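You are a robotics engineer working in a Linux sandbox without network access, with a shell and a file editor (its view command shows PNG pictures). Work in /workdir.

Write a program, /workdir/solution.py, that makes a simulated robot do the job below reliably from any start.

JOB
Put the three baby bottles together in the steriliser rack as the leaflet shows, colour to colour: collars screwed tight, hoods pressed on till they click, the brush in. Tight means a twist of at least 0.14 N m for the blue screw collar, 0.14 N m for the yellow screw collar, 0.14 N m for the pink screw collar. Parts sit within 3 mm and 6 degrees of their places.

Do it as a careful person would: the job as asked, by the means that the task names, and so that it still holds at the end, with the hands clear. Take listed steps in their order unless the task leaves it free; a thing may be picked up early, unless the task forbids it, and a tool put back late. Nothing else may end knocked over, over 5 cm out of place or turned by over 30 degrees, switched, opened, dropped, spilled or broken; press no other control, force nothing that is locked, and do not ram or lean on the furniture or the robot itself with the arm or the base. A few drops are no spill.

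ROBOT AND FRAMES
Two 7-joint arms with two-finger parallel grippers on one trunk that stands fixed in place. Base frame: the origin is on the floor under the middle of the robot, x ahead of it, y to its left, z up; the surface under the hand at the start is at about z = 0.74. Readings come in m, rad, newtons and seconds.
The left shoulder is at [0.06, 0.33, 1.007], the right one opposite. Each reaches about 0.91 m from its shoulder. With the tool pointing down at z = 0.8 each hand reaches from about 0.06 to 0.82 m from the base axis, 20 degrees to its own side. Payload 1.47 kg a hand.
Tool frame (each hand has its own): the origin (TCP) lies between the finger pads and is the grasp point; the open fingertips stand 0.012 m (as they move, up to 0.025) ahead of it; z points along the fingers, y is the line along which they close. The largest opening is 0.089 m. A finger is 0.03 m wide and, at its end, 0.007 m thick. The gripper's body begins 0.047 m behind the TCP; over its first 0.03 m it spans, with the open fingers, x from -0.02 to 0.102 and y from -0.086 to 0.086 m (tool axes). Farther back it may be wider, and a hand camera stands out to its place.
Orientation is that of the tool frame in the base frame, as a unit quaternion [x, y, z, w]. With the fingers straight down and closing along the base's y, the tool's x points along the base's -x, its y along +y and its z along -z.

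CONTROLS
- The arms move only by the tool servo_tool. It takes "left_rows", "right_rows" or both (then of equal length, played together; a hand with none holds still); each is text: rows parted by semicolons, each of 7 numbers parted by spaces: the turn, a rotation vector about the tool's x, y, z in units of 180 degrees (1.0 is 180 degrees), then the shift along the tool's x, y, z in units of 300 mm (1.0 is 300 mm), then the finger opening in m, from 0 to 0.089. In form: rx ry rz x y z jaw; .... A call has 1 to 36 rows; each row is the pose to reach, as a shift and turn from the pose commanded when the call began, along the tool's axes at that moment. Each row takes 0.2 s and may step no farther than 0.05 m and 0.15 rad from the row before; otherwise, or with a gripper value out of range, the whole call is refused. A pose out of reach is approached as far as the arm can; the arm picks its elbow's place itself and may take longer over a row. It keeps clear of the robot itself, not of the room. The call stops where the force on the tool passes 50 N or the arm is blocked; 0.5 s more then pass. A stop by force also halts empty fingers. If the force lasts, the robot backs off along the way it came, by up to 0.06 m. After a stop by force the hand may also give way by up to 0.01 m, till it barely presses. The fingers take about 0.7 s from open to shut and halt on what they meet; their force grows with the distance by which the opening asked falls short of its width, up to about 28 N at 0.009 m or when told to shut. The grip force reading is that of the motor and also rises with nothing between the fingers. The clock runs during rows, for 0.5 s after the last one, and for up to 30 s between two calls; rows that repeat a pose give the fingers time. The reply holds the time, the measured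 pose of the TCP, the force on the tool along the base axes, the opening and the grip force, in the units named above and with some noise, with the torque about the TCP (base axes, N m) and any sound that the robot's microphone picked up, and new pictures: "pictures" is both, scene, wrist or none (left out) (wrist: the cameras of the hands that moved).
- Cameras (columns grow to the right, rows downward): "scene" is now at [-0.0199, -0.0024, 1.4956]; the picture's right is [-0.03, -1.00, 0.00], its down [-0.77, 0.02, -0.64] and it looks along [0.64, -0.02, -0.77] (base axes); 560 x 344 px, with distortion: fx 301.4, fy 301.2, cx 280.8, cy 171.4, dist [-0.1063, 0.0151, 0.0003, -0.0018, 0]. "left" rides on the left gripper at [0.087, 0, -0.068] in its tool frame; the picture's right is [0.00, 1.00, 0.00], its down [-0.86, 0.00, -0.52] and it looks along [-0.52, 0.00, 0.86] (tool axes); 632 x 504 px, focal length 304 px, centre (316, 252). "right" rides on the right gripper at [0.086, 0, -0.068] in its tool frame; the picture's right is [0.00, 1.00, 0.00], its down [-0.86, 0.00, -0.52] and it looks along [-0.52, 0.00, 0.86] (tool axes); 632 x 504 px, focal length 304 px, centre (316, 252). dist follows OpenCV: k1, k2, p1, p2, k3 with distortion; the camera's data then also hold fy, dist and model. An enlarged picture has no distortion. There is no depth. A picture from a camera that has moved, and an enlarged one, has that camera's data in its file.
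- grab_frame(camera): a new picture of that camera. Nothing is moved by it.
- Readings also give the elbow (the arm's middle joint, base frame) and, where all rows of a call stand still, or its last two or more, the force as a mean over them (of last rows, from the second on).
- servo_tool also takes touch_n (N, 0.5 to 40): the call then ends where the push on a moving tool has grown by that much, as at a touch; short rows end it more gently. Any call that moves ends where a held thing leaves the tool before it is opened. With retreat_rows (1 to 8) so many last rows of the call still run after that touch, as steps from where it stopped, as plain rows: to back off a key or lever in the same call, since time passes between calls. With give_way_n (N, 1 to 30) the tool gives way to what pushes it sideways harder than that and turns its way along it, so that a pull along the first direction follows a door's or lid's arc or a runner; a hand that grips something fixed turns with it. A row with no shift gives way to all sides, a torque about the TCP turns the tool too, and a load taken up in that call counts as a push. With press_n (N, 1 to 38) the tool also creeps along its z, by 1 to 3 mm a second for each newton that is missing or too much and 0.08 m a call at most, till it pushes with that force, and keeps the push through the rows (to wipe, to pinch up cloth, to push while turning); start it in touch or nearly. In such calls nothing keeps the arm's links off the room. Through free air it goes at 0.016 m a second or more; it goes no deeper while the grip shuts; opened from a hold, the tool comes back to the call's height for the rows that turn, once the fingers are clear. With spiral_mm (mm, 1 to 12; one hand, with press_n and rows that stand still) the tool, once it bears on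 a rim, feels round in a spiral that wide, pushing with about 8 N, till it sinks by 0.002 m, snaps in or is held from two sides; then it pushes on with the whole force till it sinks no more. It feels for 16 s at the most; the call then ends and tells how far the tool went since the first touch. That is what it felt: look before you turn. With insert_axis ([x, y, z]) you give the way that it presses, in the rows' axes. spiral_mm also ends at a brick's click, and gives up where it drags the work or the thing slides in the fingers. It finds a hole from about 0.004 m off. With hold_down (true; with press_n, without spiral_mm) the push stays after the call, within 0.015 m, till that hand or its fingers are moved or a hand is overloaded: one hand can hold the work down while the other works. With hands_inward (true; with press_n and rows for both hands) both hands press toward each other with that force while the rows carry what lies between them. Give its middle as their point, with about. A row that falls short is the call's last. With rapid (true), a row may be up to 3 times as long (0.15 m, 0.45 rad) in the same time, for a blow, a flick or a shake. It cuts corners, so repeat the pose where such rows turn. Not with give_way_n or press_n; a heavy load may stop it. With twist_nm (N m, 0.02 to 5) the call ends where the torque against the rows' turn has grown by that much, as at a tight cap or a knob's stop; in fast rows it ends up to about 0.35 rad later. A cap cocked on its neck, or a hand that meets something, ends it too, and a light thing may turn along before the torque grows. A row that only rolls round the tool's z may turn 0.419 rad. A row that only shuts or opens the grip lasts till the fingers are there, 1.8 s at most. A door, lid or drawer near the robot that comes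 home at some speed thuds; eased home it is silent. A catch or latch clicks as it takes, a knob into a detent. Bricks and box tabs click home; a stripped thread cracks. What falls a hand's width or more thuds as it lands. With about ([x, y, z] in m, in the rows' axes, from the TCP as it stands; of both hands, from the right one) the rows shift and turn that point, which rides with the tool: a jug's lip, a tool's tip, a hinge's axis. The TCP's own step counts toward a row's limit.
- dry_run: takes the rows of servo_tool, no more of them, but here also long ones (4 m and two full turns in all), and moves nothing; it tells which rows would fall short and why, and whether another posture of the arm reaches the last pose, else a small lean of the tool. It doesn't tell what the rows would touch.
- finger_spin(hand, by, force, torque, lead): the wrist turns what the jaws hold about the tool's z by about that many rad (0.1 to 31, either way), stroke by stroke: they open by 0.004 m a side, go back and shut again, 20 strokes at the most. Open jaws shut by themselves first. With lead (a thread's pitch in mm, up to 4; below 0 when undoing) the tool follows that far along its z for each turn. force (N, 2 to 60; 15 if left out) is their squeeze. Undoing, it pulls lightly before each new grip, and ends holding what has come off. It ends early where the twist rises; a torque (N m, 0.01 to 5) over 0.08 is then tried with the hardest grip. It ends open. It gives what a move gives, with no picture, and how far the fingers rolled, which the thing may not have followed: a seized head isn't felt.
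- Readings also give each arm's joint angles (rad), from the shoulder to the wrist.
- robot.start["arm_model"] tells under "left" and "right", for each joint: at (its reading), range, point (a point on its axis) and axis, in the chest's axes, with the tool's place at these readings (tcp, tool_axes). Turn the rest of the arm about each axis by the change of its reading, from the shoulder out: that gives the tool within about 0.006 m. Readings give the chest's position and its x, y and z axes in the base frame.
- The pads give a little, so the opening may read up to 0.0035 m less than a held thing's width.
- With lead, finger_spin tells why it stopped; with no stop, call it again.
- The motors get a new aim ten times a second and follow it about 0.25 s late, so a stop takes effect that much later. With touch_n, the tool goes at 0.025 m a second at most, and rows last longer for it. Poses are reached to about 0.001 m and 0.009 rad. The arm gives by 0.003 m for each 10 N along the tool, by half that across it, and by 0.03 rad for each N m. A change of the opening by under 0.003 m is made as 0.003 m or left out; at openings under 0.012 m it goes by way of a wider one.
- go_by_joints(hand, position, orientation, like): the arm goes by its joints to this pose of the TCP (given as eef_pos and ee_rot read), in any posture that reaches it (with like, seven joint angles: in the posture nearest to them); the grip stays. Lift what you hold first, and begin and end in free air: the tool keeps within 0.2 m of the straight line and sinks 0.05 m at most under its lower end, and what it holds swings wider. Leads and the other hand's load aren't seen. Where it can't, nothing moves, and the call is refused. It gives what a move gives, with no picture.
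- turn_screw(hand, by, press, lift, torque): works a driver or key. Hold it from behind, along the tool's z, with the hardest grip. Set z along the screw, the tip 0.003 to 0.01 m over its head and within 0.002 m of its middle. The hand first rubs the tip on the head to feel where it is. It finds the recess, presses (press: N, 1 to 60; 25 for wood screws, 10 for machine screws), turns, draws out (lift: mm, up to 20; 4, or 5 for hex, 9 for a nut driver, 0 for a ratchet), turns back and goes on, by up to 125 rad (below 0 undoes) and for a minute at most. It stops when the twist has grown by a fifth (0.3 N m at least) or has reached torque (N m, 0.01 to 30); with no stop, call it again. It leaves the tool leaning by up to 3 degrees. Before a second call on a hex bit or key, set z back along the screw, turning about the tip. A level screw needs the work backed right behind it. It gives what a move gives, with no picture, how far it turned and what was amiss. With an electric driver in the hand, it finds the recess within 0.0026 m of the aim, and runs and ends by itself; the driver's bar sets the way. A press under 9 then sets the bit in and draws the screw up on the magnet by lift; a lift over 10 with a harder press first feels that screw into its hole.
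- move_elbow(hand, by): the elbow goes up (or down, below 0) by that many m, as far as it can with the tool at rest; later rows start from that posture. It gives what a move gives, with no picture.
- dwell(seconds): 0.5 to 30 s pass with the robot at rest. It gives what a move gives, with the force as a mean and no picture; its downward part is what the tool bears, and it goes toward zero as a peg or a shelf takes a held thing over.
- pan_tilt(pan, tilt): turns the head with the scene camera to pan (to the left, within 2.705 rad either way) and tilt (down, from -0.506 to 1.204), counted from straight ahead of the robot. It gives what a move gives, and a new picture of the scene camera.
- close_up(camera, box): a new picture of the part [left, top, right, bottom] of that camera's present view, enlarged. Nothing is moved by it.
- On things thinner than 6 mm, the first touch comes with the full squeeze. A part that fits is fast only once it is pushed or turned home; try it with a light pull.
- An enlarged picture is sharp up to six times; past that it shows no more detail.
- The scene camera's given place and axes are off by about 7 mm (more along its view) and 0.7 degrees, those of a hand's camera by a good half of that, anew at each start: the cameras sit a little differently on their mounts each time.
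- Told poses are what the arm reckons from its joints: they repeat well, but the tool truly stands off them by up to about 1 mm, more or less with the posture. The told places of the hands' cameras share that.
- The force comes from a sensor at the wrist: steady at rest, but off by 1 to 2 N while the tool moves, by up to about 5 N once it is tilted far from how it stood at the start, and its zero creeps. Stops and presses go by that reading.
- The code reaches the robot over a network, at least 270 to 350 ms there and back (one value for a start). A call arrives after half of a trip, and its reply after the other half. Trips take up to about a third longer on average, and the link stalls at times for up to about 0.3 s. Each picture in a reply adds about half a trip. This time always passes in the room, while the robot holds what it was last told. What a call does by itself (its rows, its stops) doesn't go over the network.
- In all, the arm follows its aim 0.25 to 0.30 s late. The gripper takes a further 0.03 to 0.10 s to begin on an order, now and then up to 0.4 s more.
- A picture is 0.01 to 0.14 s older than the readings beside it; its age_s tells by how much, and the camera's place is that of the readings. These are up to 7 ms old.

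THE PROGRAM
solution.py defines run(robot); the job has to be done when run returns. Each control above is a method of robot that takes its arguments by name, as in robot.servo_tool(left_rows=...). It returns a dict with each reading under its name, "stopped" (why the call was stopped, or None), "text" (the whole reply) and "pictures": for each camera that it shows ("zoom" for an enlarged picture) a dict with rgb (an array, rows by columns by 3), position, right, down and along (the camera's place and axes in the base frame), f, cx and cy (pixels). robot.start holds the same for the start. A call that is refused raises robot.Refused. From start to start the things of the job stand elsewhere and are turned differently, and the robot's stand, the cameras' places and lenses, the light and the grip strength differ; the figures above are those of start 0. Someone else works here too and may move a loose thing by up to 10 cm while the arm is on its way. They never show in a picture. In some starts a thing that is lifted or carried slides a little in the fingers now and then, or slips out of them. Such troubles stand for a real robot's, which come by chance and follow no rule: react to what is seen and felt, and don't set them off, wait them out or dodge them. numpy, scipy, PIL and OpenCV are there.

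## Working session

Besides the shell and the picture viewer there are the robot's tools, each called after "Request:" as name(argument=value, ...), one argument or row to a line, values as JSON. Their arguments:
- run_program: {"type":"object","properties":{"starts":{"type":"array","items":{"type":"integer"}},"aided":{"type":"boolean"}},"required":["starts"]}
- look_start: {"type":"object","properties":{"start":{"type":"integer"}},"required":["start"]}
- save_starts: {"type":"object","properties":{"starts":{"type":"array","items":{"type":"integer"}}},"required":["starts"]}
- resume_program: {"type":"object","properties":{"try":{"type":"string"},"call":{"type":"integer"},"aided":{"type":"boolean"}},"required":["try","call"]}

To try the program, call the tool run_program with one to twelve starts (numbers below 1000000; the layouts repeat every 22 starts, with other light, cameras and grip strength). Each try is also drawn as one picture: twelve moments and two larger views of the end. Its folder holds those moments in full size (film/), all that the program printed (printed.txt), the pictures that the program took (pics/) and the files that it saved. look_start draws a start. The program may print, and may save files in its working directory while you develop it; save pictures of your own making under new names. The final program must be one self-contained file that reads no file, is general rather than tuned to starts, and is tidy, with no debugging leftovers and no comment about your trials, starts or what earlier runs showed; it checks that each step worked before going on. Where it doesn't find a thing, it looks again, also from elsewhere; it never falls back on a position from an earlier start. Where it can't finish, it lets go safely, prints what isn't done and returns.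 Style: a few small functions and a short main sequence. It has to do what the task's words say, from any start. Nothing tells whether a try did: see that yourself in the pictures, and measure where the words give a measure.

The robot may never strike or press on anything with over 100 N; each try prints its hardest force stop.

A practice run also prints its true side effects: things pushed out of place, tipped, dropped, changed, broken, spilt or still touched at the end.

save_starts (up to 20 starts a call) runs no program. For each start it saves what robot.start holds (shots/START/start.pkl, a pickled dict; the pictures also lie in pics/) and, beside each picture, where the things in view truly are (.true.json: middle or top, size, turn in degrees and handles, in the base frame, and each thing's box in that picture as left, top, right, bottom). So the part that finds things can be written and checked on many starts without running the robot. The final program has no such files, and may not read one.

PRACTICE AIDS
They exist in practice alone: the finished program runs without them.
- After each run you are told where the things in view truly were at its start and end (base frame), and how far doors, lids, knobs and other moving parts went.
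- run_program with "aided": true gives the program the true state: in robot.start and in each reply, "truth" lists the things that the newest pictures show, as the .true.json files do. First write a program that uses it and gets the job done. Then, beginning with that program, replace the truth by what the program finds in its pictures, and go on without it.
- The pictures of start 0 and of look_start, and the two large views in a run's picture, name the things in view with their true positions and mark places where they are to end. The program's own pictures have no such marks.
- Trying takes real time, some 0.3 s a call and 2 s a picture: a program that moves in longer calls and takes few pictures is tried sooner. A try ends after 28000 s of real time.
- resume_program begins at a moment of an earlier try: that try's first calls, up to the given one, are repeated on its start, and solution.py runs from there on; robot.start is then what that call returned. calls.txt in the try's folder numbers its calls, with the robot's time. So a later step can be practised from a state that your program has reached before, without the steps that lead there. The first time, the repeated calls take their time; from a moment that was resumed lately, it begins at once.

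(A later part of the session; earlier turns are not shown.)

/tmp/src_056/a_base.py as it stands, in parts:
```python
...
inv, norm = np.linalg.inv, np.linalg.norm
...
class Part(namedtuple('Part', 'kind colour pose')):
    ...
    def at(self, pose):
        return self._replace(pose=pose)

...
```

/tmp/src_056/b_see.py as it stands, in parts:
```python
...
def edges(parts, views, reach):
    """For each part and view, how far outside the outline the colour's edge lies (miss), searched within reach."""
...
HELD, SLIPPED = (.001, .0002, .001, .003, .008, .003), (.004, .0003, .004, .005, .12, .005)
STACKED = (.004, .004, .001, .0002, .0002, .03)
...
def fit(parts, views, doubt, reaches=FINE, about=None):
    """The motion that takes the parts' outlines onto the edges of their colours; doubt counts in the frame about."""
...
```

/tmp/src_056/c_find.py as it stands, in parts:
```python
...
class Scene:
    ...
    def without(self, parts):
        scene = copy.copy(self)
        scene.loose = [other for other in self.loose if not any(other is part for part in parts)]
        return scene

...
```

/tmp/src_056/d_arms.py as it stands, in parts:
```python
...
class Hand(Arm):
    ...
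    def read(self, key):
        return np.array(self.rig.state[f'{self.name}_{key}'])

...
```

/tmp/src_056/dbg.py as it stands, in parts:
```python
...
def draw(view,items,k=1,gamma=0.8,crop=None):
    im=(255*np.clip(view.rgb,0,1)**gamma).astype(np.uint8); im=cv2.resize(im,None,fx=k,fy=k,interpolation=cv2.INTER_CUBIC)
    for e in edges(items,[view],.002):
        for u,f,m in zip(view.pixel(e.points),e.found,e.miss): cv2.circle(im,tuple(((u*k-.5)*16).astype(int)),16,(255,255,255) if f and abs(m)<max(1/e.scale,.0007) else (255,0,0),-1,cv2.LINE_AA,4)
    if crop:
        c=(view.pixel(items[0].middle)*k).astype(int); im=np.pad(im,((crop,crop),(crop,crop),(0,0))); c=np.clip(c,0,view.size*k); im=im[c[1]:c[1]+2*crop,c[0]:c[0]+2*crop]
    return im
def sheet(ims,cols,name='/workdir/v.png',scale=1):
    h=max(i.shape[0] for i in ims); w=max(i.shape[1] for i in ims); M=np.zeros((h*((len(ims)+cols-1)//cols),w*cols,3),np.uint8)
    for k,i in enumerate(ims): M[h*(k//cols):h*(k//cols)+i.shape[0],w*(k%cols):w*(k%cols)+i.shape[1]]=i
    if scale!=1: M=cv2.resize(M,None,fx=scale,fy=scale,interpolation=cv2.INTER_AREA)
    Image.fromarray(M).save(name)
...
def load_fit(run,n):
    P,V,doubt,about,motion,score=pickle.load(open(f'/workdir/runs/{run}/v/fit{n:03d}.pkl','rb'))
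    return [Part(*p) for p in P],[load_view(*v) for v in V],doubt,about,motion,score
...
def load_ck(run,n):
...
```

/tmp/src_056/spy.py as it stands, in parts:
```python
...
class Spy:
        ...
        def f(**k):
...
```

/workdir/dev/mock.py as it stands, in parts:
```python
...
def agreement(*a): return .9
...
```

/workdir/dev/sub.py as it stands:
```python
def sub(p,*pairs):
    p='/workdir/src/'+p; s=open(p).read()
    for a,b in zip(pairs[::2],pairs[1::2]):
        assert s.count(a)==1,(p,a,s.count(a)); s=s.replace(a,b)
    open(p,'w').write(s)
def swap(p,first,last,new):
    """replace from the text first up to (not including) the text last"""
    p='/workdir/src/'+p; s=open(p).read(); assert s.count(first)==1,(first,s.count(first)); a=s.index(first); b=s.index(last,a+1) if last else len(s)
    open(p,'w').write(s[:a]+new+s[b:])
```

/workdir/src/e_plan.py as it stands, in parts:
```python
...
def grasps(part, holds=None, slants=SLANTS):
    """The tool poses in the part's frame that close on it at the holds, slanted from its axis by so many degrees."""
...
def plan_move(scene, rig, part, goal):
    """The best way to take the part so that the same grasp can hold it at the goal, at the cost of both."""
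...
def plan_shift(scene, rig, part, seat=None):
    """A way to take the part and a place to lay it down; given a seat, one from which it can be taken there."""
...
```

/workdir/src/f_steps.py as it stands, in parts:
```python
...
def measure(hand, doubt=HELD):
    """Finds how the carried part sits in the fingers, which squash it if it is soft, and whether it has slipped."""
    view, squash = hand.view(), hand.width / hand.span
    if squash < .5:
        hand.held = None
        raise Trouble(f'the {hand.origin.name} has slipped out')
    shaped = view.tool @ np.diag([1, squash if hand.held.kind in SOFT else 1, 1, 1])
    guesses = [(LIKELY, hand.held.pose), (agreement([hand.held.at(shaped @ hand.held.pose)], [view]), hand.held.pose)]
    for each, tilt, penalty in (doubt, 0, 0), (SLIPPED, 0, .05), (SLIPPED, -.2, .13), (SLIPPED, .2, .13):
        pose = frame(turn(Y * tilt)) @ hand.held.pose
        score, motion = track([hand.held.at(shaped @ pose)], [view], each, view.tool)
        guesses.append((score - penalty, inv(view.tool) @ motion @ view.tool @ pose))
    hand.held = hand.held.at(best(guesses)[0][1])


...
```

```bash
cd /workdir; cat > dev/teats2.py <<'E'
import glob,re,numpy as np,os,pickle
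rows=[]
for d in sorted(sum((glob.glob('/workdir/runs/'+p) for p in PATS),[])):
    L=open(d+'/trace.txt').read().split('\n'); starts=[i for i,l in enumerate(L) if l.startswith('    == ')]+[len(L)]
    for a,b in zip(starts,starts[1:]):
        if '== teat' not in L[a]: continue
        B=L[a:b]; tr=[i for i,l in enumerate(B) if 'TROUBLE' in l]; trouble=B[tr[0]].split('TROUBLE')[1] if tr else ''
        B=B[:tr[0]] if tr else B
        W=[(i,l) for i,l in enumerate(B) if ' way ' in l and 'cost' in l]
        if len(W)<2 or 'moved first' in trouble: continue
        i,w=W[1]; slant=int(re.search(r'slant=(\d+)',w)[1]); span=.03
        C=[l for l in B[i:] if l.startswith('#')]; k=[j for j,l in enumerate(C) if float(re.search(r' g=(\S+)',l)[1])<2 and float(re.search(r' w=(\S+)',l)[1])>span+.005]
        if not k: continue
        P=lambda l:np.array(eval(re.search(r'p=(\[.*?\])',l)[1]))
        pics=[l for l in C[:k[0]] if 'wrist' in l]; n=int(pics[-1].split()[0][1:]); f=glob.glob(d+'/v/%04d_*'%n)
        if not f: continue
        pic,tcp,_,_,_,T=pickle.load(open(f[0],'rb'))
        if not T: continue
        near=lambda name:min((t for t in T if t['name'].endswith(name)),key=lambda t:np.linalg.norm((np.array(t['centre'])-tcp)[:2])+.1*abs(t['centre'][2]-tcp[2]),default=None)
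        t,v=near('teat'),near('tube') or near('bottle')
        v=min((x for x in T if x['name'].endswith(('tube','bottle'))),key=lambda x:np.linalg.norm(np.subtract(x['centre'],t['centre'])[:2])-.003*x['name'].endswith('tube'))
        off=np.array(t['centre'])+P(C[k[0]-1])-P(pics[-1])-v['centre']
        y=np.array(pic['right'])[:2]; y/=np.linalg.norm(y); x=np.array([y[1],-y[0]])
        rows.append((slant,d[-12:],L[a].split()[3],off[:2]@x*1000,off[:2]@y*1000,t.get('tilt'),v.get('tilt'),trouble))
for r in sorted(rows):
    if r[-1] or r[0]>SHOW or np.hypot(r[3],r[4])>1.8: print(*r[:3],'x %.1f y %.1f'%r[3:5],*r[5:])
print(np.percentile([np.hypot(r[3],r[4]) for r in rows],[25,50,75,90,100]))
E
(echo "PATS=['04[567]_*','05[568]_*'];SHOW=28"; cat dev/teats2.py) | python3
```

```text
0 /056_start97 #149 x -2.3 y -2.4 1 7 
0 058_start114 #137 x 1.8 y -0.3 0 0 
0 058_start117 #138 x 1.4 y 2.6 0 8 
4 /055_start83 #154 x -1.7 y 0.8 4 0 
5 /055_start83 #140 x -2.0 y -1.5 6 0 
5 /055_start88 #138 x -2.0 y 0.6 5 0 
6 /055_start88 #152 x -2.4 y -0.0 6 0 
12 /055_start83 #168 x -1.8 y -0.6 2 0 
12 056_start102 #135 x -2.5 y 0.6 2 0 
13 058_start109 #191 x -2.2 y -1.4 2 0 
15 058_start115 #202 x 0.1 y 0.2 0 0  the part does not sit in its place
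23 /056_start89 #209 x 1.0 y -1.8 6 0 
30 /056_start94 #168 x 0.8 y 0.6 1 0 
31 /056_start90 #168 x -1.5 y 0.6 6 0 
31 058_start116 #171 x 0.2 y -0.1 2 0 
32 /055_start71 #190 x -1.4 y 1.1 3 0 
32 /056_start98 #214 x 0.7 y 1.1 2 0 
32 058_start112 #212 x -1.0 y 0.9 3 0 
32 058_start115 #237 x 1.4 y 0.3 4 0 
33 /056_start99 #148 x -0.0 y -0.5 2 0 
43 056_start104 #182 x -0.1 y -0.1 2 0 
46 /055_start86 #167 x 1.6 y -0.7 3 0 
46 /056_start89 #149 x 6.1 y 0.7 4 0  the part does not sit in its place
48 058_start111 #151 x 7.9 y -0.2 3 0  the part does not sit in its place
99 056_start107 #186 x 0.3 y 0.3 3 0 
100 058_start111 #172 x 0.5 y 2.0 2 0 
101 /056_start89 #184 x 1.4 y -1.1 3 0  the part does not sit in its place
101 056_start100 #163 x 1.4 y -0.1 3 0 
[0.4472136  0.8972136  1.36742139 1.96966236 7.90253124]
```

```bash
cd /workdir; src/py <<'E'
ims=[]
for run,n,ck in (('058_start111',164,151),('056_start89',164,149)):
    P,V,doubt,about,motion,score=load_fit(run,n)
    P=[p.at(motion@p.pose) for p in P]; vent=[p for p in P if p.kind=='vent'][0]
    print([(p.name,p.middle) for p in P if p.kind in('vent','teat')], [(t['name'],t['centre']) for t in V[-1].truth if 'tube' in t['name']])
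    for views in (V[:1],V[1:],V):
        m=fit([vent],views,STACKED); q=vent.at(m@vent.pose)
        print(len(views),(q.middle-vent.middle)*1000,agreement([vent],views),agreement([q],views),[round(e.length.sum(),3) for e in edges([q],views,.002)])
    for v in V: ims+= [draw(v,[vent],3,crop=170),draw(v,[q],3,crop=170)]
sheet(ims,4)
E
```

```text
[('vent', array([ 0.5443, -0.0418,  0.8519])), ('teat', array([0.5456, 0.0532, 0.8979])), ('vent', array([0.547 , 0.1482, 0.8519]))] [('vent tube', [0.544, 0.147, 0.851]), ('vent tube', [0.544, -0.043, 0.851]), ('vent tube', [0.544, 0.053, 0.851])]
1 [-0.2195 -0.9076  0.4031] 0.5024125017935996 0.8133976909267799 [np.float64(0.095)]
1 [-0.8713 -2.1288 -0.3891] 0.40865346720710505 0.555166257201554 [np.float64(0.072)]
2 [-0.6489 -1.6897 -0.2379] 0.5090441140138068 0.7607978805740575 [np.float64(0.095), np.float64(0.072)]
[('vent', array([ 0.5432, -0.0409,  0.8516])), ('teat', array([0.5438, 0.0541, 0.8976])), ('vent', array([0.5444, 0.1491, 0.8516]))] [('vent tube', [0.543, 0.148, 0.851]), ('vent tube', [0.543, -0.042, 0.851]), ('vent tube', [0.543, 0.054, 0.851])]
1 [-0.0656 -0.7914  0.3619] 0.6122587365450234 0.8105234886481423 [np.float64(0.096)]
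1 [-0.8484 -1.2527 -0.0228] 0.4827218740921656 0.5462292645611244 [np.float64(0.064)]
2 [-0.2832 -0.8733  0.2239] 0.6181079186165671 0.7731141508590705 [np.float64(0.096), np.float64(0.063)]
```

View /workdir/v.png

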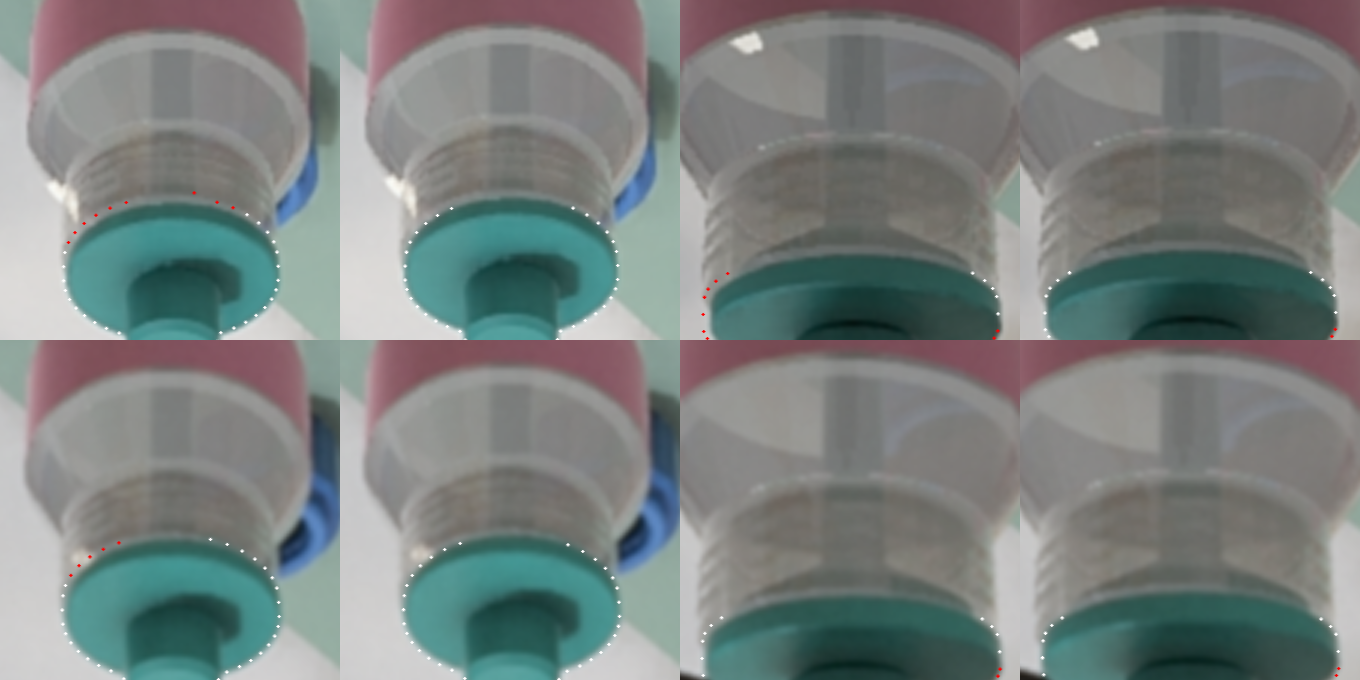

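```bash
cd /workdir; grep "fit15[1-8] \|fit16[0-3] " runs/058_start111/trace.txt; grep "^#16[1-3]" runs/058_start111/trace.txt | cut -c1-250; grep "fit16[0-3] " runs/056_start89/trace.txt;  src/py <<'E'
ims=[]
for n in (151,155,156,160,161,162):
    P,V,doubt,about,motion,score=load_fit('058_start111',n)
    ims.append(draw(V[-1],[p.at(motion@p.pose) for p in P],3,crop=220))
sheet(ims,3)
E
```

```text
      fit151 held teat n=1 was=0.65 score=0.74 d=[-0.6  0.1 -0.5] rot=2.6 err=[-0.4 -1.1  0.1] tilt 33.5/31
      fit152 held teat n=1 was=0.65 score=0.74 d=[-0.6  0.1 -0.5] rot=2.6 err=[-0.4 -1.1  0.1] tilt 33.5/31
      fit153 held teat n=1 was=0.30 score=0.74 d=[-3.2  1.2 -1.3] rot=13.3 err=[-0.2 -1.3 -0. ] tilt 32.9/31
      fit154 held teat n=1 was=0.57 score=0.67 d=[ 0.3 -0.2 -0. ] rot=4.8 err=[-2.4  0.   0.5] tilt 46.0/31
      fit155 held teat n=1 was=0.54 score=0.57 d=[ 0.6  0.5 -0.3] rot=0.1 err=[-0.6 -0.1 -0.3] tilt 0.2/3
      fit156 held teat n=1 was=0.54 score=0.61 d=[ 4.7  6.  -1.2] rot=5.1 err=[ 3.6  5.4 -1.3] tilt 5.1/3
      fit157 held teat n=1 was=0.38 score=0.60 d=[ 6.5  8.5 -3.4] rot=5.8 err=[ 3.9  5.9 -1.3] tilt 5.7/3
      fit158 held teat n=1 was=0.54 score=0.58 d=[0.8 0.9 0.7] rot=6.0 err=[ 1.4  2.5 -1. ] tilt 5.5/3
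      fit160 held teat n=1 was=0.46 score=0.47 d=[ 0.6  0.7 -0.6] rot=0.0 err=[ 0.8  0.1 -0.6] tilt 0.2/3
      fit161 held teat n=1 was=0.46 score=0.55 d=[ 3.5  4.5 -1.1] rot=8.1 err=[ 3.7  4.  -1.1] tilt 8.0/3
      fit162 held teat n=1 was=0.31 score=0.56 d=[ 5.5  7.2 -3.2] rot=3.9 err=[ 4.2  4.6 -1.2] tilt 7.5/3
      fit163 held teat n=1 was=0.44 score=0.51 d=[-0.5 -0.4 -0.7] rot=17.8 err=[ 1.5  1.4 -2.2] tilt 29.6/3
#161 t=467.5 real=735 servo {'pictures': 'wrist', 'left_rows': 3, 'touch_n': 6} p=[0.5495, -0.0365, 0.9336] F=[-0.3, -0.8, -1.4] M=[-0.03, 0.06, -0.01] w=0.0208 g=27.2 q=[0.34, 0.68, 0.02, 1.33, 0.78, 1.47, 1.07] 
#162 t=470.3 real=740 servo {'left_rows': 1, 'touch_n': 6} p=[0.5447, -0.0428, 0.9352] F=[-0.4, -0.7, -1.3] M=[0.0, 0.02, -0.01] w=0.0208 g=28.1 q=[0.42, 0.62, -0.01, 1.38, 0.69, 1.38, 1.12] 
#163 t=472.1 real=743 servo {'left_rows': 1, 'touch_n': 6} p=[0.5446, -0.0427, 0.924] F=[-0.6, -1.1, -0.1] M=[0.02, 0.04, -0.01] w=0.0208 g=28.0 q=[0.42, 0.63, -0.0, 1.39, 0.69, 1.36, 1.11] stopped in row 1 (left hand): the force on the tool changed 
      fit160 held teat n=1 was=0.46 score=0.48 d=[ 0.1  0.2 -0.7] rot=0.0 err=[ 0.5  1.1 -1.4] tilt 0.1/4
      fit161 held teat n=1 was=0.46 score=0.54 d=[ 2.7  3.3 -1.5] rot=7.1 err=[ 3.1  4.3 -2.3] tilt 7.2/4
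      fit162 held teat n=1 was=0.31 score=0.55 d=[ 3.4  4.2 -3.2] rot=1.5 err=[ 2.3  3.4 -2.1] tilt 10.1/4
      fit163 held teat n=1 was=0.50 score=0.54 d=[-2.3 -2.7  0.6] rot=0.2 err=[-0.2  0.3 -1.6] tilt 11.2/4
```

View /workdir/v.png

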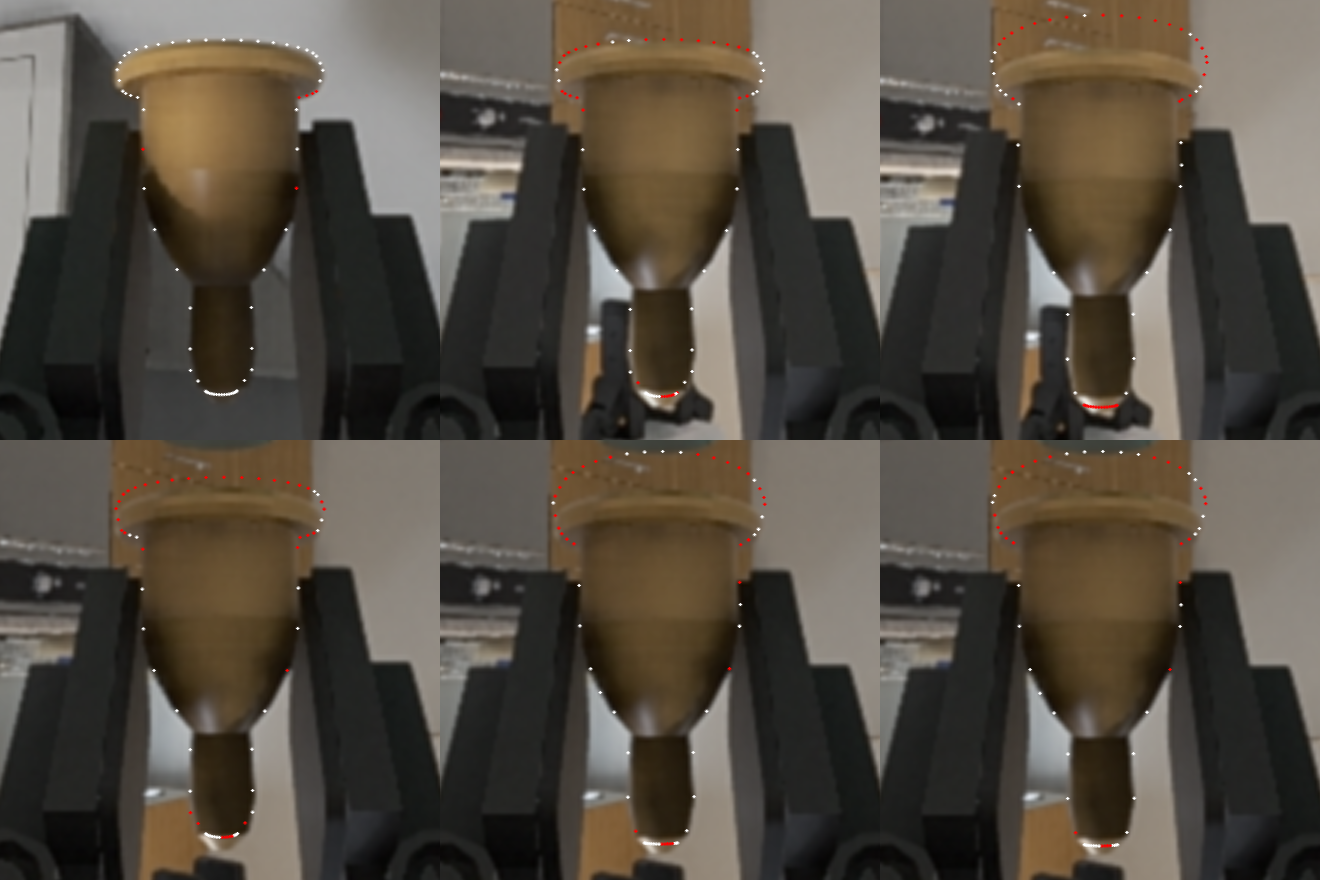

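```bash
cd /workdir; cat > dev/pen2.py <<'E'
import glob,re,numpy as np,collections
for d in sorted(glob.glob('/workdir/runs/04[567]_*')+glob.glob('/workdir/runs/05[5-9]_*')+glob.glob('/workdir/runs/06*')):
    g=[]; hist=[]
    for l in open(d+'/trace.txt'):
        m=re.search(r'fit(\d+) held (.*) n=1 was=(\S+) score=(\S+) d=\[(.*?)\] rot=(\S+) err=\[(.*?)\] tilt (\S+)/(\d+)',l)
        if m:
            g.append((int(m[1]),m[2].split()[-1],float(m[3]),float(m[4]),float(m[6]),np.linalg.norm(np.array(m[7].split(),float)),abs(float(m[8])-float(m[9]))))
            if len(g)==4:
                i=np.argmax([x[3]-q for x,q in zip(g,(0,.05,.13,.13))])
                if i and hist: print(d[-12:],g[0][0],g[0][1],'hist',hist[-3:],'keep %.2f (%.1f mm %.0f)'%(g[0][3],*g[0][5:]),'slip%d %.2f (%.1f mm %.0f)'%(i,g[i][3],*g[i][5:]),'BAD' if g[i][5]+g[i][6]/3>g[0][5]+g[0][6]/3+1 else 'good' if g[i][5]+g[i][6]/3<g[0][5]+g[0][6]/3-1 else '')
                hist.append(g[i][3]); g=[]
        elif l.startswith('#'): g=[]
        elif l.startswith('    =='): hist=[]
E
python3 dev/pen2.py
```

```text
/045_start24 265 collar hist [0.69, 0.7, 0.66] keep 0.54 (1.6 mm 4) slip1 0.72 (1.2 mm 1) good
/045_start27 131 teat hist [0.52] keep 0.44 (6.2 mm 9) slip1 0.64 (0.8 mm 3) good
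/045_start30 113 vent hist [0.64] keep 0.55 (2.9 mm 2) slip1 0.62 (2.6 mm 0) 
/045_start30 118 vent hist [0.64, 0.62] keep 0.61 (6.9 mm 5) slip1 0.67 (3.3 mm 1) good
/045_start30 167 teat hist [0.58] keep 0.54 (0.8 mm 0) slip1 0.61 (1.1 mm 2) BAD
/046_start28 7 brush hist [0.69] keep 0.45 (3.4 mm 0) slip1 0.54 (0.7 mm 2) good
/046_start28 12 brush hist [0.69, 0.54] keep 0.46 (1.8 mm 2) slip1 0.56 (0.4 mm 1) good
/046_start28 101 vent hist [0.56] keep 0.55 (6.6 mm 6) slip1 0.63 (7.2 mm 2) 
/046_start29 113 vent hist [0.71] keep 0.78 (4.7 mm 2) slip1 0.85 (7.0 mm 2) BAD
/046_start33 263 collar hist [0.76, 0.85, 0.72] keep 0.49 (1.8 mm 8) slip1 0.75 (1.3 mm 2) good
/046_start38 137 vent hist [0.73] keep 0.70 (3.3 mm 0) slip1 0.80 (7.8 mm 6) BAD
/047_start53 155 teat hist [0.44] keep 0.42 (0.7 mm 4) slip1 0.50 (1.0 mm 3) 
/047_start55 97 vent hist [0.55] keep 0.61 (4.6 mm 1) slip1 0.77 (1.4 mm 1) good
/047_start57 110 vent hist [0.64, 0.78] keep 0.74 (1.6 mm 0) slip1 0.82 (4.3 mm 4) BAD
/047_start60 97 vent hist [0.56] keep 0.74 (2.1 mm 1) slip1 0.83 (3.3 mm 2) BAD
/047_start60 160 teat hist [0.7, 0.61] keep 0.61 (0.6 mm 1) slip1 0.67 (0.9 mm 2) 
/055_start69 97 vent hist [0.6] keep 0.62 (5.2 mm 7) slip1 0.70 (0.7 mm 1) good
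/055_start69 117 vent hist [0.64] keep 0.54 (1.0 mm 6) slip1 0.64 (1.4 mm 2) 
/055_start81 343 hood hist [0.74, 0.74, 0.77] keep 0.77 (1.5 mm 3) slip1 0.87 (2.0 mm 0) 
056_start102 142 teat hist [0.45, 0.46] keep 0.49 (1.0 mm 2) slip1 0.56 (1.7 mm 1) 
056_start104 117 vent hist [0.6] keep 0.63 (2.5 mm 1) slip1 0.71 (4.5 mm 1) BAD
056_start107 190 teat hist [0.72, 0.72] keep 0.36 (1.3 mm 2) slip1 0.43 (2.3 mm 6) BAD
/056_start85 97 vent hist [0.59] keep 0.74 (2.1 mm 1) slip1 0.85 (4.5 mm 4) BAD
/056_start89 160 teat hist [0.78, 0.53] keep 0.48 (1.8 mm 4) slip1 0.54 (5.8 mm 3) BAD
058_start109 195 teat hist [0.49] keep 0.58 (2.3 mm 3) slip1 0.64 (2.1 mm 0) good
058_start110 97 vent hist [0.67] keep 0.65 (1.5 mm 3) slip1 0.71 (0.7 mm 0) good
058_start111 160 teat hist [0.74, 0.57] keep 0.47 (1.0 mm 3) slip1 0.55 (5.6 mm 5) BAD
058_start113 158 teat hist [0.57, 0.53] keep 0.57 (0.4 mm 0) slip1 0.65 (1.4 mm 2) BAD
058_start114 155 teat hist [0.67] keep 0.71 (0.6 mm 1) slip1 0.77 (1.1 mm 3) BAD
058_start114 173 teat hist [0.56] keep 0.59 (0.7 mm 0) slip1 0.66 (1.1 mm 2) BAD
058_start115 262 teat hist [0.74, 0.61] keep 0.49 (1.7 mm 4) slip1 0.54 (0.6 mm 2) good
058_start119 97 vent hist [0.7] keep 0.68 (1.8 mm 3) slip1 0.75 (1.6 mm 1) 
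058_start119 129 vent hist [0.64] keep 0.72 (2.2 mm 0) slip1 0.82 (4.1 mm 4) BAD
```

```bash
cd /workdir; python3 - <<'E'
exec(open('/workdir/dev/sub.py').read())
sub('f_steps.py','(SLIPPED, 0, .05), (SLIPPED, -.2, .13), (SLIPPED, .2, .13)','(SLIPPED, 0, .1), (SLIPPED, -.2, .16), (SLIPPED, .2, .16)')
E
src/py <<'E'
sc,rig=load_ck('058_start111',187)
part=[p for p in sc.loose if p.kind=='teat'][0]; print(part.pose)
seat=sc.seat('teat','pink')
for h in rig.hands: why(sc,h,part,grasps(part))
near = sorted(sc.without([part]).loose, key=lambda p: norm(p.middle - part.middle))
s2=sc.without(near[:1]); print('without',near[0].name)
for h in rig.hands: why(s2,h,part,grasps(part))
t=time.time(); print(plan_move(sc,rig,part,seat).cost,plan_move(s2,rig,part,seat).cost,time.time()-t)
t=time.time(); print(plan_shift(sc,rig,part,seat)[0].cost,time.time()-t)
t=time.time(); print(plan_shift(sc,rig,part)[0].cost,time.time()-t)
t=time.time(); print(plan_shift(s2,rig,part,seat)[0].cost,time.time()-t)
E
```

```text
[[-0.2943  0.729   0.618   0.4715]
 [ 0.1745  0.6768 -0.7152 -0.0574]
 [-0.9397 -0.1026 -0.3263  0.7731]
 [ 0.      0.      0.      1.    ]]
l 30 h19  105 top _x______________________
l 30 h19  105 bot _x______________________
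l 30 h12  120 top xx______________________
l 30 h12  120 bot xx______________________
r 30 h19  105 top _x______________________
r 30 h19  105 bot _x______________________
r 30 h12  120 top xx______________________
r 30 h12  120 bot xx______________________
without blue collar
l 30 h19  105 top _x______________________
l 30 h19  105 bot _x______________________
l 30 h12  120 top xx______________________
l 30 h12  120 bot xx______________________
r 30 h19  105 top _x______________________
r 30 h19  105 bot _x______________________
r 30 h12  120 top xx______________________
r 30 h12  120 bot xx______________________
inf inf 0.31607794761657715
inf 0.19512939453125
inf 0.18883085250854492
inf 0.1819169521331787
```

```bash
cd /workdir; for d in runs/04[567]_* runs/05[568]_*; do awk -v d=${d##*/} '/^    == /{j=$2" "$3} /^#/{n=$1} /TROUBLE/{sub(/ *TROUBLE /,""); print substr($0,1,48) " | " j " " d " " n}' $d/trace.txt; done | sed -E 's/(pink|blue|yellow) //; s/in row [0-9]+ //; s/\((left|right) hand\)//' | sort | cut -c1-110; ls -d runs/04[567]_* runs/05[568]_* | wc -l
```

```text
stopped : the held thing le | brush socket 047_start54 #15
stopped : the held thing lef | teat 046_start34 #133
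stopped : the held thing lef | teat 056_start107 #176
stopped : the held thing left the to | hood 056_start100 #368
stopped : the held thing left the too | vent 058_start119 #120
the bottle had to be moved first | bottle blue 046_start44 #174
the bottle had to be moved first | bottle pink 045_start32 #49
the bottle had to be moved first | bottle pink 047_start54 #68
the bottle had to be moved first | bottle pink 047_start57 #51
the bottle had to be moved first | bottle pink 055_start79 #51
the bottle had to be moved first | bottle pink 056_start98 #50
the bottle is not where it was | bottle blue 055_start85 #112
the bottle is not where it was | bottle blue 055_start85 #56
the bottle is not where it was | bottle blue 055_start85 #70
the bottle is not where it was | bottle blue 055_start85 #84
the bottle is not where it was | bottle blue 055_start85 #98
the collar is not where it was | collar blue 046_start33 #204
the collar is not where it was | collar blue 056_start94 #215
the collar is not where it was | collar pink 056_start97 #195
the collar is not where it was | collar yellow 055_start71 #208
the collar is not where it was | collar yellow 055_start88 #184
the fingers missed the teat | teat 046_start38 #168
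the fingers missed the teat | teat 047_start60 #171
the hood does not go in | hood pink 056_start90 #412
the hood had to be moved first | hood blue 056_start85 #404
the hood had to be moved first | screwing blue 046_start29 #300
the hood had to be moved first | screwing blue 055_start73 #324
the hood had to be moved first | screwing blue 058_start117 #346
the hood had to be moved first | screwing yellow 046_start38 #247
the hood had to be moved first | screwing yellow 047_start57 #292
the hood had to be moved first | screwing yellow 047_start60 #252
the hood had to be moved first | screwing yellow 055_start79 #284
the hood had to be moved first | screwing yellow 055_start81 #246
the hood had to be moved first | screwing yellow 056_start104 #252
the hood is not where it was | hood blue 046_start29 #384
the hood is not where it was | hood blue 046_start38 #420
the hood is not where it was | hood blue 058_start118 #415
the hood is not where it was | hood pink 045_start30 #352
the hood is not where it was | hood yellow 055_start74 #367
the hood is not where it was | hood yellow 058_start114 #375
the left hand falls short | bottle 056_start98 #84
the part does not sit in its place | hood 055_start81 #402
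the part does not sit in its place | screwing 045_start12 #309
the part does not sit in its place | teat 046_start34 #156
the part does not sit in its place | teat 046_start36 #154
the part does not sit in its place | teat 047_start57 #192
the part does not sit in its place | teat 047_start58 #179
the part does not sit in its place | teat 056_start89 #163
the part does not sit in its place | teat 056_start89 #199
the part does not sit in its place | teat 058_start111 #165
the part does not sit in its place | teat 058_start115 #216
the part does not sit in its place | vent 045_start24 #81
the part does not sit in its place | vent 046_start28 #81
the part does not sit in its place | vent 046_start33 #95
the part does not sit in its place | vent 046_start38 #98
the part does not sit in its place | vent 046_start40 #137
the part does not sit in its place | vent 046_start40 #92
the part does not sit in its place | vent 046_start44 #155
the part does not sit in its place | vent 046_start44 #92
the part does not sit in its place | vent 047_start45 #135
the part does not sit in its place | vent 047_start54 #178
the part does not sit in its place | vent 047_start55 #134
the part does not sit in its place | vent 047_start56 #135
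the part does not sit in its place | vent 055_start71 #115
the part does not sit in its place | vent 058_start109 #117
the part does not sit in its place | vent 058_start110 #142
the part does not sit in its place | vent 058_start112 #114
the part does not sit in its place | vent 058_start112 #161
the teat had to be moved first | teat 047_start57 #212
the teat had to be moved first | teat 047_start58 #199
the teat had to be moved first | teat 055_start79 #206
the teat had to be moved first | teat 056_start102 #177
the teat had to be moved first | teat 058_start108 #188
the teat had to be moved first | vent 046_start36 #172
the teat has nothing to go onto | teat 047_start45 #180
the teat is not where it was | teat 045_start25 #116
the teat is not where it was | teat 045_start26 #117
the teat is not where it was | teat 045_start32 #166
the teat is not where it was | teat 047_start55 #159
the teat is not where it was | teat 055_start79 #156
the teat is not where it was | teat 055_start81 #152
the teat is not where it was | teat 056_start104 #144
the teat is not where it was | teat 058_start108 #166
the vent does not go in | vent 058_start115 #126
the vent is not where it was | vent 046_start39 #69
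the vent is not where it was | vent 046_start40 #101
the vent is not where it was | vent 046_start44 #101
the vent is not where it was | vent 046_start44 #71
the vent is not where it was | vent 047_start50 #71
there is no way to handle the teat | teat 058_start111 #187
there is no way to handle the teat | teat 058_start111 #195
there is no way to handle the teat | teat 058_start111 #203
there is no way to handle the teat | teat 058_start111 #211
there is no way to handle the vent | vent 046_start44 #212
there is no way to handle the vent | vent 046_start44 #218
there is no way to handle the vent | vent 046_start44 #225
68
```

```bash
cd /workdir; ./t3 058_start109 103 117 150; echo; ./t3 058_start110 128 142 150; echo; ./t3 058_start112 100 114 150;  echo; ./t3 058_start112 148 161 150
```

```text
#103 go_by {right} p=[0.5683,-0.1922,0.9898] F=[0.7,0.6,0.0] w=0.0384 
#104 {pic,r2} p=[0.5684,-0.1927,0.99] F=[0.8,0.9,0.1] w=0.0384 
 fit97 held vent n=1 was=0.69 score=0.69 d=[-0. 0.2 -0.1] rot=0.1 err=[0. 0.5 0.6] tilt 0.3/3
 fit101 yellow bottle n=1 was=0.63 score=0.76 d=[ 0.3 -4.6 1.3] rot=0.0 err=[ 0.8 -3.4 1.3] tilt 0.0/0
#105 {pic,r3,T6} p=[0.5499,-0.1588,0.9473] F=[0.8,1.2,0.5] w=0.0384 
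 fit102 held vent n=1 was=0.69 score=0.68 d=[0. 0.1 0. ] rot=0.1 err=[0.6 0.5 1. ] tilt 0.2/3
 fit106 yellow bottle n=2 was=0.53 score=0.80 d=[-0. 1.3 0.9] rot=0.0 err=[ 0.7 -2.1 0.9] tilt 0.0/0
#106 {r1,T6} p=[0.5508,-0.1578,0.9471] F=[0.8,0.8,0.0] w=0.0384 
#107 {r2,T6} p=[0.5509,-0.1572,0.8941] F=[0.7,0.6,1.1] w=0.0384 stopped in row 2: TOUCH
#108 {r1} p=[0.5509,-0.1573,0.894] F=[0.5,0.6,-0.2] w=0.05 
#109 {pic,r6} p=[0.5837,-0.2265,0.9577] F=[0.6,0.4,0.2] w=0.05 
 way right cost=0.9 w=0.017 slant=0 tilt=0 p=[ 0.5442 -0.1441 0.905 ]
#110 go_by {right} p=[0.5439,-0.1443,1.0255] F=[-0.3,0.3,-0.3] w=0.05 
#111 {pic,r2} p=[0.5441,-0.1442,1.0245] F=[0.0,0.3,-0.2] w=0.0272 
 fit107 vent n=1 was=0.09 score=0.72 d=[-3.7 4.2 1.3] rot=0.0 err=[ 3.5 -3.9 -2.7] tilt 0.0/15
#112 {pic,r3,T6} p=[0.54,-0.1399,0.9514] F=[0.0,0.2,0.0] w=0.0272 
 fit108 vent n=2 was=0.70 score=0.75 d=[0.5 0.1 2. ] rot=0.0 err=[ 4. -3.8 -0.7] tilt 0.0/15
#113 {r2,T6} p=[0.5411,-0.1399,0.9083] F=[0.3,0.4,0.2] w=0.0272 
#114 {r1} p=[0.5409,-0.14,0.9082] F=[0.0,0.2,0.3] w=0.0184 
#115 {r7,T6} p=[0.5423,-0.1394,0.9085] F=[-0.3,0.0,0.2] w=0.018 stopped in row 7: TOUCH
#116 {r1} p=[0.5424,-0.1394,0.9084] F=[-0.1,0.3,-0.1] w=0.0276 
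#117 {pic,r7} p=[0.5425,-0.1399,1.0288] F=[-0.2,0.1,0.3] w=0.0276 
 fit109 vent n=1 was=0.10 score=0.81 d=[-1.9 3.9 4.3] rot=0.0 err=[ 2.3 -4.1 1.3] tilt 0.0/10
 fit110 vent n=1 was=0.10 score=0.86 d=[-3.7 8. 5.6] rot=11.5 err=[ 0.5 -0.1 2.6] tilt 11.6/10
 TROUBLE the part does not sit in its place

#128 {pic,l2} p=[0.5752,0.2009,0.9726] F=[-1.1,-0.7,1.1] w=0.0384 
 fit117 held vent n=1 was=0.64 score=0.72 d=[0.3 0.2 0.2] rot=0.3 err=[-0.6 -0.2 -2. ] tilt 0.4/2
 fit121 yellow bottle n=1 was=0.24 score=0.75 d=[3.6 3.2 0.3] rot=0.0 err=[1.5 1.1 0.3] tilt 0.0/0
#129 {pic,l3,T6} p=[0.5556,0.1656,0.9438] F=[-1.1,-0.8,1.1] w=0.0384 
 fit122 held vent n=1 was=0.75 score=0.75 d=[0. 0. 0.] rot=0.1 err=[-0.2 -0.3 -1.9] tilt 0.1/1
 fit126 yellow bottle n=2 was=0.75 score=0.77 d=[-0. 0.1 0.6] rot=0.0 err=[1.4 1.2 0.6] tilt 0.0/0
#130 {l1,T6} p=[0.5557,0.1657,0.9438] F=[-1.1,-0.9,1.0] w=0.0384 
#131 {l2,T6} p=[0.5559,0.1651,0.8867] F=[-1.0,-0.6,2.2] w=0.0384 stopped in row 2: TOUCH
#132 {l1} p=[0.5559,0.1651,0.8866] F=[-1.1,-0.9,1.2] w=0.0504 
#133 {pic,l6} p=[0.5979,0.234,0.9246] F=[-1.3,-0.7,1.2] w=0.0504 
 way left cost=1.0 w=0.017 slant=0 tilt=0 p=[0.5463 0.1492 0.905 ]
#134 {l1} p=[0.5943,0.2321,0.9494] F=[-1.1,-0.7,1.0] w=0.0272 
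#135 go_by {left} p=[0.5458,0.1492,1.0251] F=[-0.1,-0.2,0.4] w=0.0272 
#136 {pic,l2} p=[0.5462,0.1496,1.0251] F=[0.0,-0.2,0.1] w=0.0272 
 fit127 vent n=1 was=0.39 score=0.85 d=[-1.9 -1.1 -0.3] rot=0.0 err=[-1.6 0.2 -0.3] tilt 0.0/0
#137 {pic,l3,T6} p=[0.5443,0.1488,0.949] F=[-0.1,-0.3,0.0] w=0.0272 
 fit128 vent n=2 was=0.88 score=0.87 d=[ 0.5 -0.2 0.3] rot=0.0 err=[-1.1 -0.1 -0. ] tilt 0.0/0
#138 {l2,T6} p=[0.545,0.1482,0.9043] F=[-0.1,-0.1,0.0] w=0.0272 
#139 {l1} p=[0.545,0.1482,0.9045] F=[0.0,-0.1,0.4] w=0.0172 
#140 {l7,T6} p=[0.5455,0.1479,0.9045] F=[-0.8,-0.2,4.8] w=0.0172 
#141 {l1} p=[0.5455,0.1478,0.9044] F=[-0.1,-0.4,0.0] w=0.0268 
#142 {pic,l7} p=[0.5447,0.148,1.0225] F=[0.0,-0.2,-0.1] w=0.0268 
 fit129 vent n=1 was=0.38 score=0.77 d=[ 0.7 -2.9 3.2] rot=0.0 err=[ 1. -0.6 3.2] tilt 0.0/0
 fit130 vent n=1 was=0.38 score=0.80 d=[ 1.2 -4.5 5.4] rot=2.4 err=[ 1.5 -2.2 5.4] tilt 2.4/0
 TROUBLE the part does not sit in its place

#100 {pic,l2} p=[0.4958,-0.1163,1.0028] F=[0.2,0.5,0.0] w=0.0383 
 fit97 held vent n=1 was=0.72 score=0.73 d=[0.4 0.2 0.1] rot=0.1 err=[-1.3 -0.6 -0.5] tilt 0.0/1
 fit101 yellow bottle n=1 was=0.30 score=0.74 d=[-3. -1.1 -0.3] rot=0.0 err=[-2.3 -1.6 -0.3] tilt 0.0/0
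#101 {pic,l3,T6} p=[0.527,-0.0998,0.9497] F=[0.1,0.3,0.2] w=0.0383 
 fit102 held vent n=1 was=0.70 score=0.70 d=[ 0. 0. -0.] rot=0.0 err=[-1.1 -0.1 -0.6] tilt 0.1/1
 fit106 yellow bottle n=2 was=0.70 score=0.76 d=[ 0.8 0.9 -0.7] rot=0.0 err=[-1.6 -0.6 -0.7] tilt 0.0/0
#102 {l1,T6} p=[0.5281,-0.0988,0.9498] F=[0.0,0.2,0.1] w=0.0383 
#103 {l2,T6} p=[0.5286,-0.099,0.8957] F=[-0.2,0.8,1.2] w=0.0383 stopped in row 2: TOUCH
#104 {l1} p=[0.5278,-0.0996,0.8959] F=[0.3,0.3,0.2] w=0.0505 
#105 {pic,l7} p=[0.4663,-0.1306,0.9759] F=[0.2,0.4,-0.1] w=0.0505 
 way right cost=0.9 w=0.017 slant=0 tilt=0 p=[ 0.5407 -0.0926 0.905 ]
#106 go_by {left} p=[0.3,0.4141,1.0601] F=[0.3,0.4,0.2] w=0.0505 
#107 go_by {right} p=[0.541,-0.0929,1.0248] F=[0.0,-0.4,0.2] w=0.0648 
#108 {pic,r2} p=[0.541,-0.0929,1.0249] F=[-0.3,0.0,0.6] w=0.0267 
 fit107 vent n=1 was=0.14 score=0.81 d=[4.3 1. 0.9] rot=0.0 err=[ 1. -0.7 0.9] tilt 0.0/0
#109 {pic,r3,T6} p=[0.5443,-0.092,0.9506] F=[-0.6,-0.1,0.5] w=0.0267 
 fit108 vent n=2 was=0.89 score=0.88 d=[-0.1 -0.1 -0.1] rot=0.0 err=[ 0.9 -0.8 0.8] tilt 0.0/0
#110 {r2,T6} p=[0.5451,-0.0917,0.9058] F=[-0.8,-0.2,0.6] w=0.0267 
#111 {r1} p=[0.545,-0.0918,0.9056] F=[-0.8,-0.2,0.5] w=0.0173 
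#112 {r7,T6} p=[0.5451,-0.0918,0.9056] F=[-0.7,-0.6,4.7] w=0.0173 
#113 {r1} p=[0.545,-0.0918,0.9055] F=[-0.5,-0.2,0.3] w=0.0273 
#114 {pic,r7} p=[0.5449,-0.0919,1.0231] F=[-0.6,-0.2,0.3] w=0.0273 
 fit109 vent n=1 was=0.14 score=0.80 d=[ 2.9 0.3 -1.8] rot=0.0 err=[-0.4 -1.3 -1.8] tilt 0.0/0
 fit110 vent n=1 was=0.14 score=0.82 d=[5.9 1.4 1.8] rot=4.5 err=[ 2.6 -0.2 1.8] tilt 4.5/0
 TROUBLE the part does not sit in its place

#148 {pic,l3,T6} p=[0.5272,-0.1012,0.9492] F=[-0.2,-0.1,-0.1] w=0.0383 
 fit144 held vent n=1 was=0.75 score=0.76 d=[0.2 0.2 0.1] rot=0.1 err=[-0.3 -0.4 -0.9] tilt 0.2/1
 fit148 vent n=2 was=0.64 score=0.74 d=[ 0.9 1.4 -0.3] rot=0.0 err=[-2.9 -1.2 -0.3] tilt 0.0/0
#149 {l1,T6} p=[0.5283,-0.1001,0.9497] F=[-0.2,-0.2,-0.1] w=0.0383 
#150 {l2,T6} p=[0.5281,-0.1002,0.8961] F=[-0.3,-0.1,0.7] w=0.0383 stopped in row 2: TOUCH
#151 {l1} p=[0.5279,-0.1001,0.896] F=[-0.2,-0.1,0.3] w=0.05 
#152 {pic,l7} p=[0.4669,-0.1311,0.9768] F=[0.3,0.1,-0.3] w=0.05 
 way right cost=0.9 w=0.017 slant=0 tilt=0 p=[ 0.5403 -0.0932 0.905 ]
#153 go_by {left} p=[0.2998,0.4141,1.0598] F=[-0.2,0.4,0.0] w=0.05 
#154 go_by {right} p=[0.5409,-0.0918,1.0242] F=[-0.8,-0.2,1.1] w=0.0273 
#155 {pic,r2} p=[0.5398,-0.0947,1.026] F=[-0.6,-0.3,0.5] w=0.0273 
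 fit149 vent n=1 was=0.13 score=0.84 d=[4.1 1.6 0.8] rot=0.0 err=[ 0.4 -0.6 0.8] tilt 0.0/0
#156 {pic,r3,T6} p=[0.5447,-0.0914,0.9507] F=[-0.3,-0.2,0.5] w=0.0273 
 fit150 vent n=2 was=0.91 score=0.91 d=[ 0.1 -0. 0.3] rot=0.0 err=[ 0.4 -0.6 1.1] tilt 0.0/0
#157 {r2,T6} p=[0.5445,-0.0917,0.9063] F=[-0.5,-0.4,0.8] w=0.0273 
#158 {r1} p=[0.5445,-0.0917,0.9061] F=[-0.1,-0.4,0.8] w=0.0173 
#159 {r7,T6} p=[0.5452,-0.092,0.9059] F=[-0.1,-1.0,5.4] w=0.0173 
#160 {r1} p=[0.545,-0.092,0.9058] F=[-0.7,-0.2,0.7] w=0.0273 
#161 {pic,r7} p=[0.5446,-0.092,1.0232] F=[-0.7,-0.1,0.5] w=0.0273 
 fit151 vent n=1 was=0.14 score=0.77 d=[ 2.9 0.6 -1.9] rot=0.0 err=[-0.8 -1.7 -1.9] tilt 0.0/0
 fit152 vent n=1 was=0.14 score=0.81 d=[7. 1.1 2.5] rot=6.3 err=[ 3.3 -1.1 2.5] tilt 6.3/0
 TROUBLE the part does not sit in its place
```

```bash
cd /workdir; cat > dev/insp.py <<'E'
import glob,re,numpy as np,sys
KIND=sys.argv[1]; n=0
for d in sorted(glob.glob('/workdir/runs/04[567]_*')+glob.glob('/workdir/runs/05[5-9]_*')+glob.glob('/workdir/runs/06*')):
    g=[]
    for l in open(d+'/trace.txt'):
        m=re.search(r'fit(\d+) (?!held)(.*) n=(\d) was=(\S+) score=(\S+) d=\[(.*?)\] rot=(\S+) err=\[(.*?)\] tilt (\S+)/(\d+)',l)
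        if m and m[2].split()[-1]==KIND:
            x=dict(n=int(m[1]),v=int(m[3]),was=float(m[4]),s=float(m[5]),d=np.array(m[6].split(),float),tilt=float(m[9]),true=int(m[10]),err=np.array(m[8].split(),float))
            if g and g[-1]['was']==x['was'] and g[-1]['v']==x['v']:
                a,b=g[-1],x; g=[]; n+=1
                c=b if b['s']>a['s']+(.02 if KIND=='vent' else .15) else a
                ok=np.hypot(*c['d'][:2])<4.5 and c['d'][2]<9 and c['tilt']<8 and c['s']>.33
                if (not ok or b['true']>4) and b['s']>.33: print(d[-12:],a['n'],'v',a['v'],'true',b['true'],'ok' if ok else 'ALARM','| seated %.2f r%.1f z%.1f | free %.2f r%.1f z%.1f tilt %.0f'%(a['s'],np.hypot(*a['d'][:2]),a['d'][2],b['s'],np.hypot(*b['d'][:2]),b['d'][2],b['tilt']))
            else: g=[x]
        else: g=[]
print(n)
E
python3 dev/insp.py vent | sort -k6,6n; python3 dev/insp.py teat | sort -k6,6n
```

```text
/046_start36 183 v 4 true 0 ALARM | seated 0.46 r1.1 z2.3 | free 0.54 r4.6 z0.6 tilt 8
/046_start36 185 v 4 true 0 ALARM | seated 0.48 r1.1 z2.3 | free 0.57 r4.7 z0.6 tilt 9
/055_start71 109 v 1 true 0 ALARM | seated 0.82 r8.4 z0.8 | free 0.81 r8.7 z-0.8 tilt 2
058_start110 129 v 1 true 0 ALARM | seated 0.77 r3.0 z3.2 | free 0.80 r4.7 z5.4 tilt 2
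058_start112 151 v 1 true 0 ALARM | seated 0.77 r3.0 z-1.9 | free 0.81 r7.1 z2.5 tilt 6
294
/046_start28 87 v 1 true 7 ALARM | seated 0.80 r0.9 z-0.9 | free 0.85 r4.3 z4.4 tilt 8
/046_start40 107 v 1 true 7 ALARM | seated 0.63 r1.0 z2.6 | free 0.82 r6.3 z4.6 tilt 8
/045_start24 87 v 1 true 8 ALARM | seated 0.76 r0.5 z-1.1 | free 0.85 r4.7 z4.0 tilt 9
/045_start30 105 v 1 true 8 ok | seated 0.56 r0.9 z1.4 | free 0.70 r2.5 z1.3 tilt 4
/046_start44 94 v 1 true 8 ALARM | seated 0.78 r0.5 z-1.5 | free 0.85 r5.1 z3.9 tilt 9
/056_start97 109 v 1 true 8 ok | seated 0.84 r1.6 z5.5 | free 0.86 r1.3 z5.9 tilt 7
058_start117 89 v 1 true 8 ok | seated 0.82 r2.0 z1.8 | free 0.82 r4.9 z6.4 tilt 11
/046_start33 105 v 1 true 9 ALARM | seated 0.73 r0.6 z-1.3 | free 0.85 r5.5 z3.9 tilt 10
/046_start38 105 v 1 true 10 ALARM | seated 0.40 r0.7 z3.3 | free 0.64 r6.3 z4.0 tilt 12
/046_start44 143 v 1 true 10 ok | seated 0.58 r2.2 z3.3 | free 0.74 r2.1 z3.9 tilt 7
/046_start44 165 v 4 true 10 ALARM | seated 0.79 r1.9 z3.8 | free 0.91 r5.3 z3.8 tilt 10
058_start109 109 v 1 true 10 ALARM | seated 0.81 r4.3 z4.3 | free 0.86 r8.8 z5.6 tilt 12
/047_start56 129 v 1 true 12 ALARM | seated 0.75 r4.2 z6.2 | free 0.86 r2.4 z7.1 tilt 12
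/046_start40 156 v 1 true 16 ALARM | seated 0.48 r1.8 z4.7 | free 0.81 r8.0 z4.7 tilt 13
058_start115 227 v 1 true 0 ALARM | seated 0.66 r0.7 z3.5 | free 0.82 r2.1 z11.4 tilt 8
258
/046_start36 177 v 1 true 25 ALARM | seated 0.29 r5.7 z5.1 | free 0.85 r11.8 z7.1 tilt 26
/056_start89 205 v 1 true 25 ALARM | seated 0.31 r2.1 z1.5 | free 0.72 r6.1 z4.1 tilt 26
/046_start34 167 v 1 true 26 ALARM | seated 0.40 r5.3 z5.2 | free 0.81 r13.7 z7.9 tilt 28
/056_start89 165 v 1 true 26 ALARM | seated 0.32 r9.3 z6.8 | free 0.87 r9.6 z7.1 tilt 28
```

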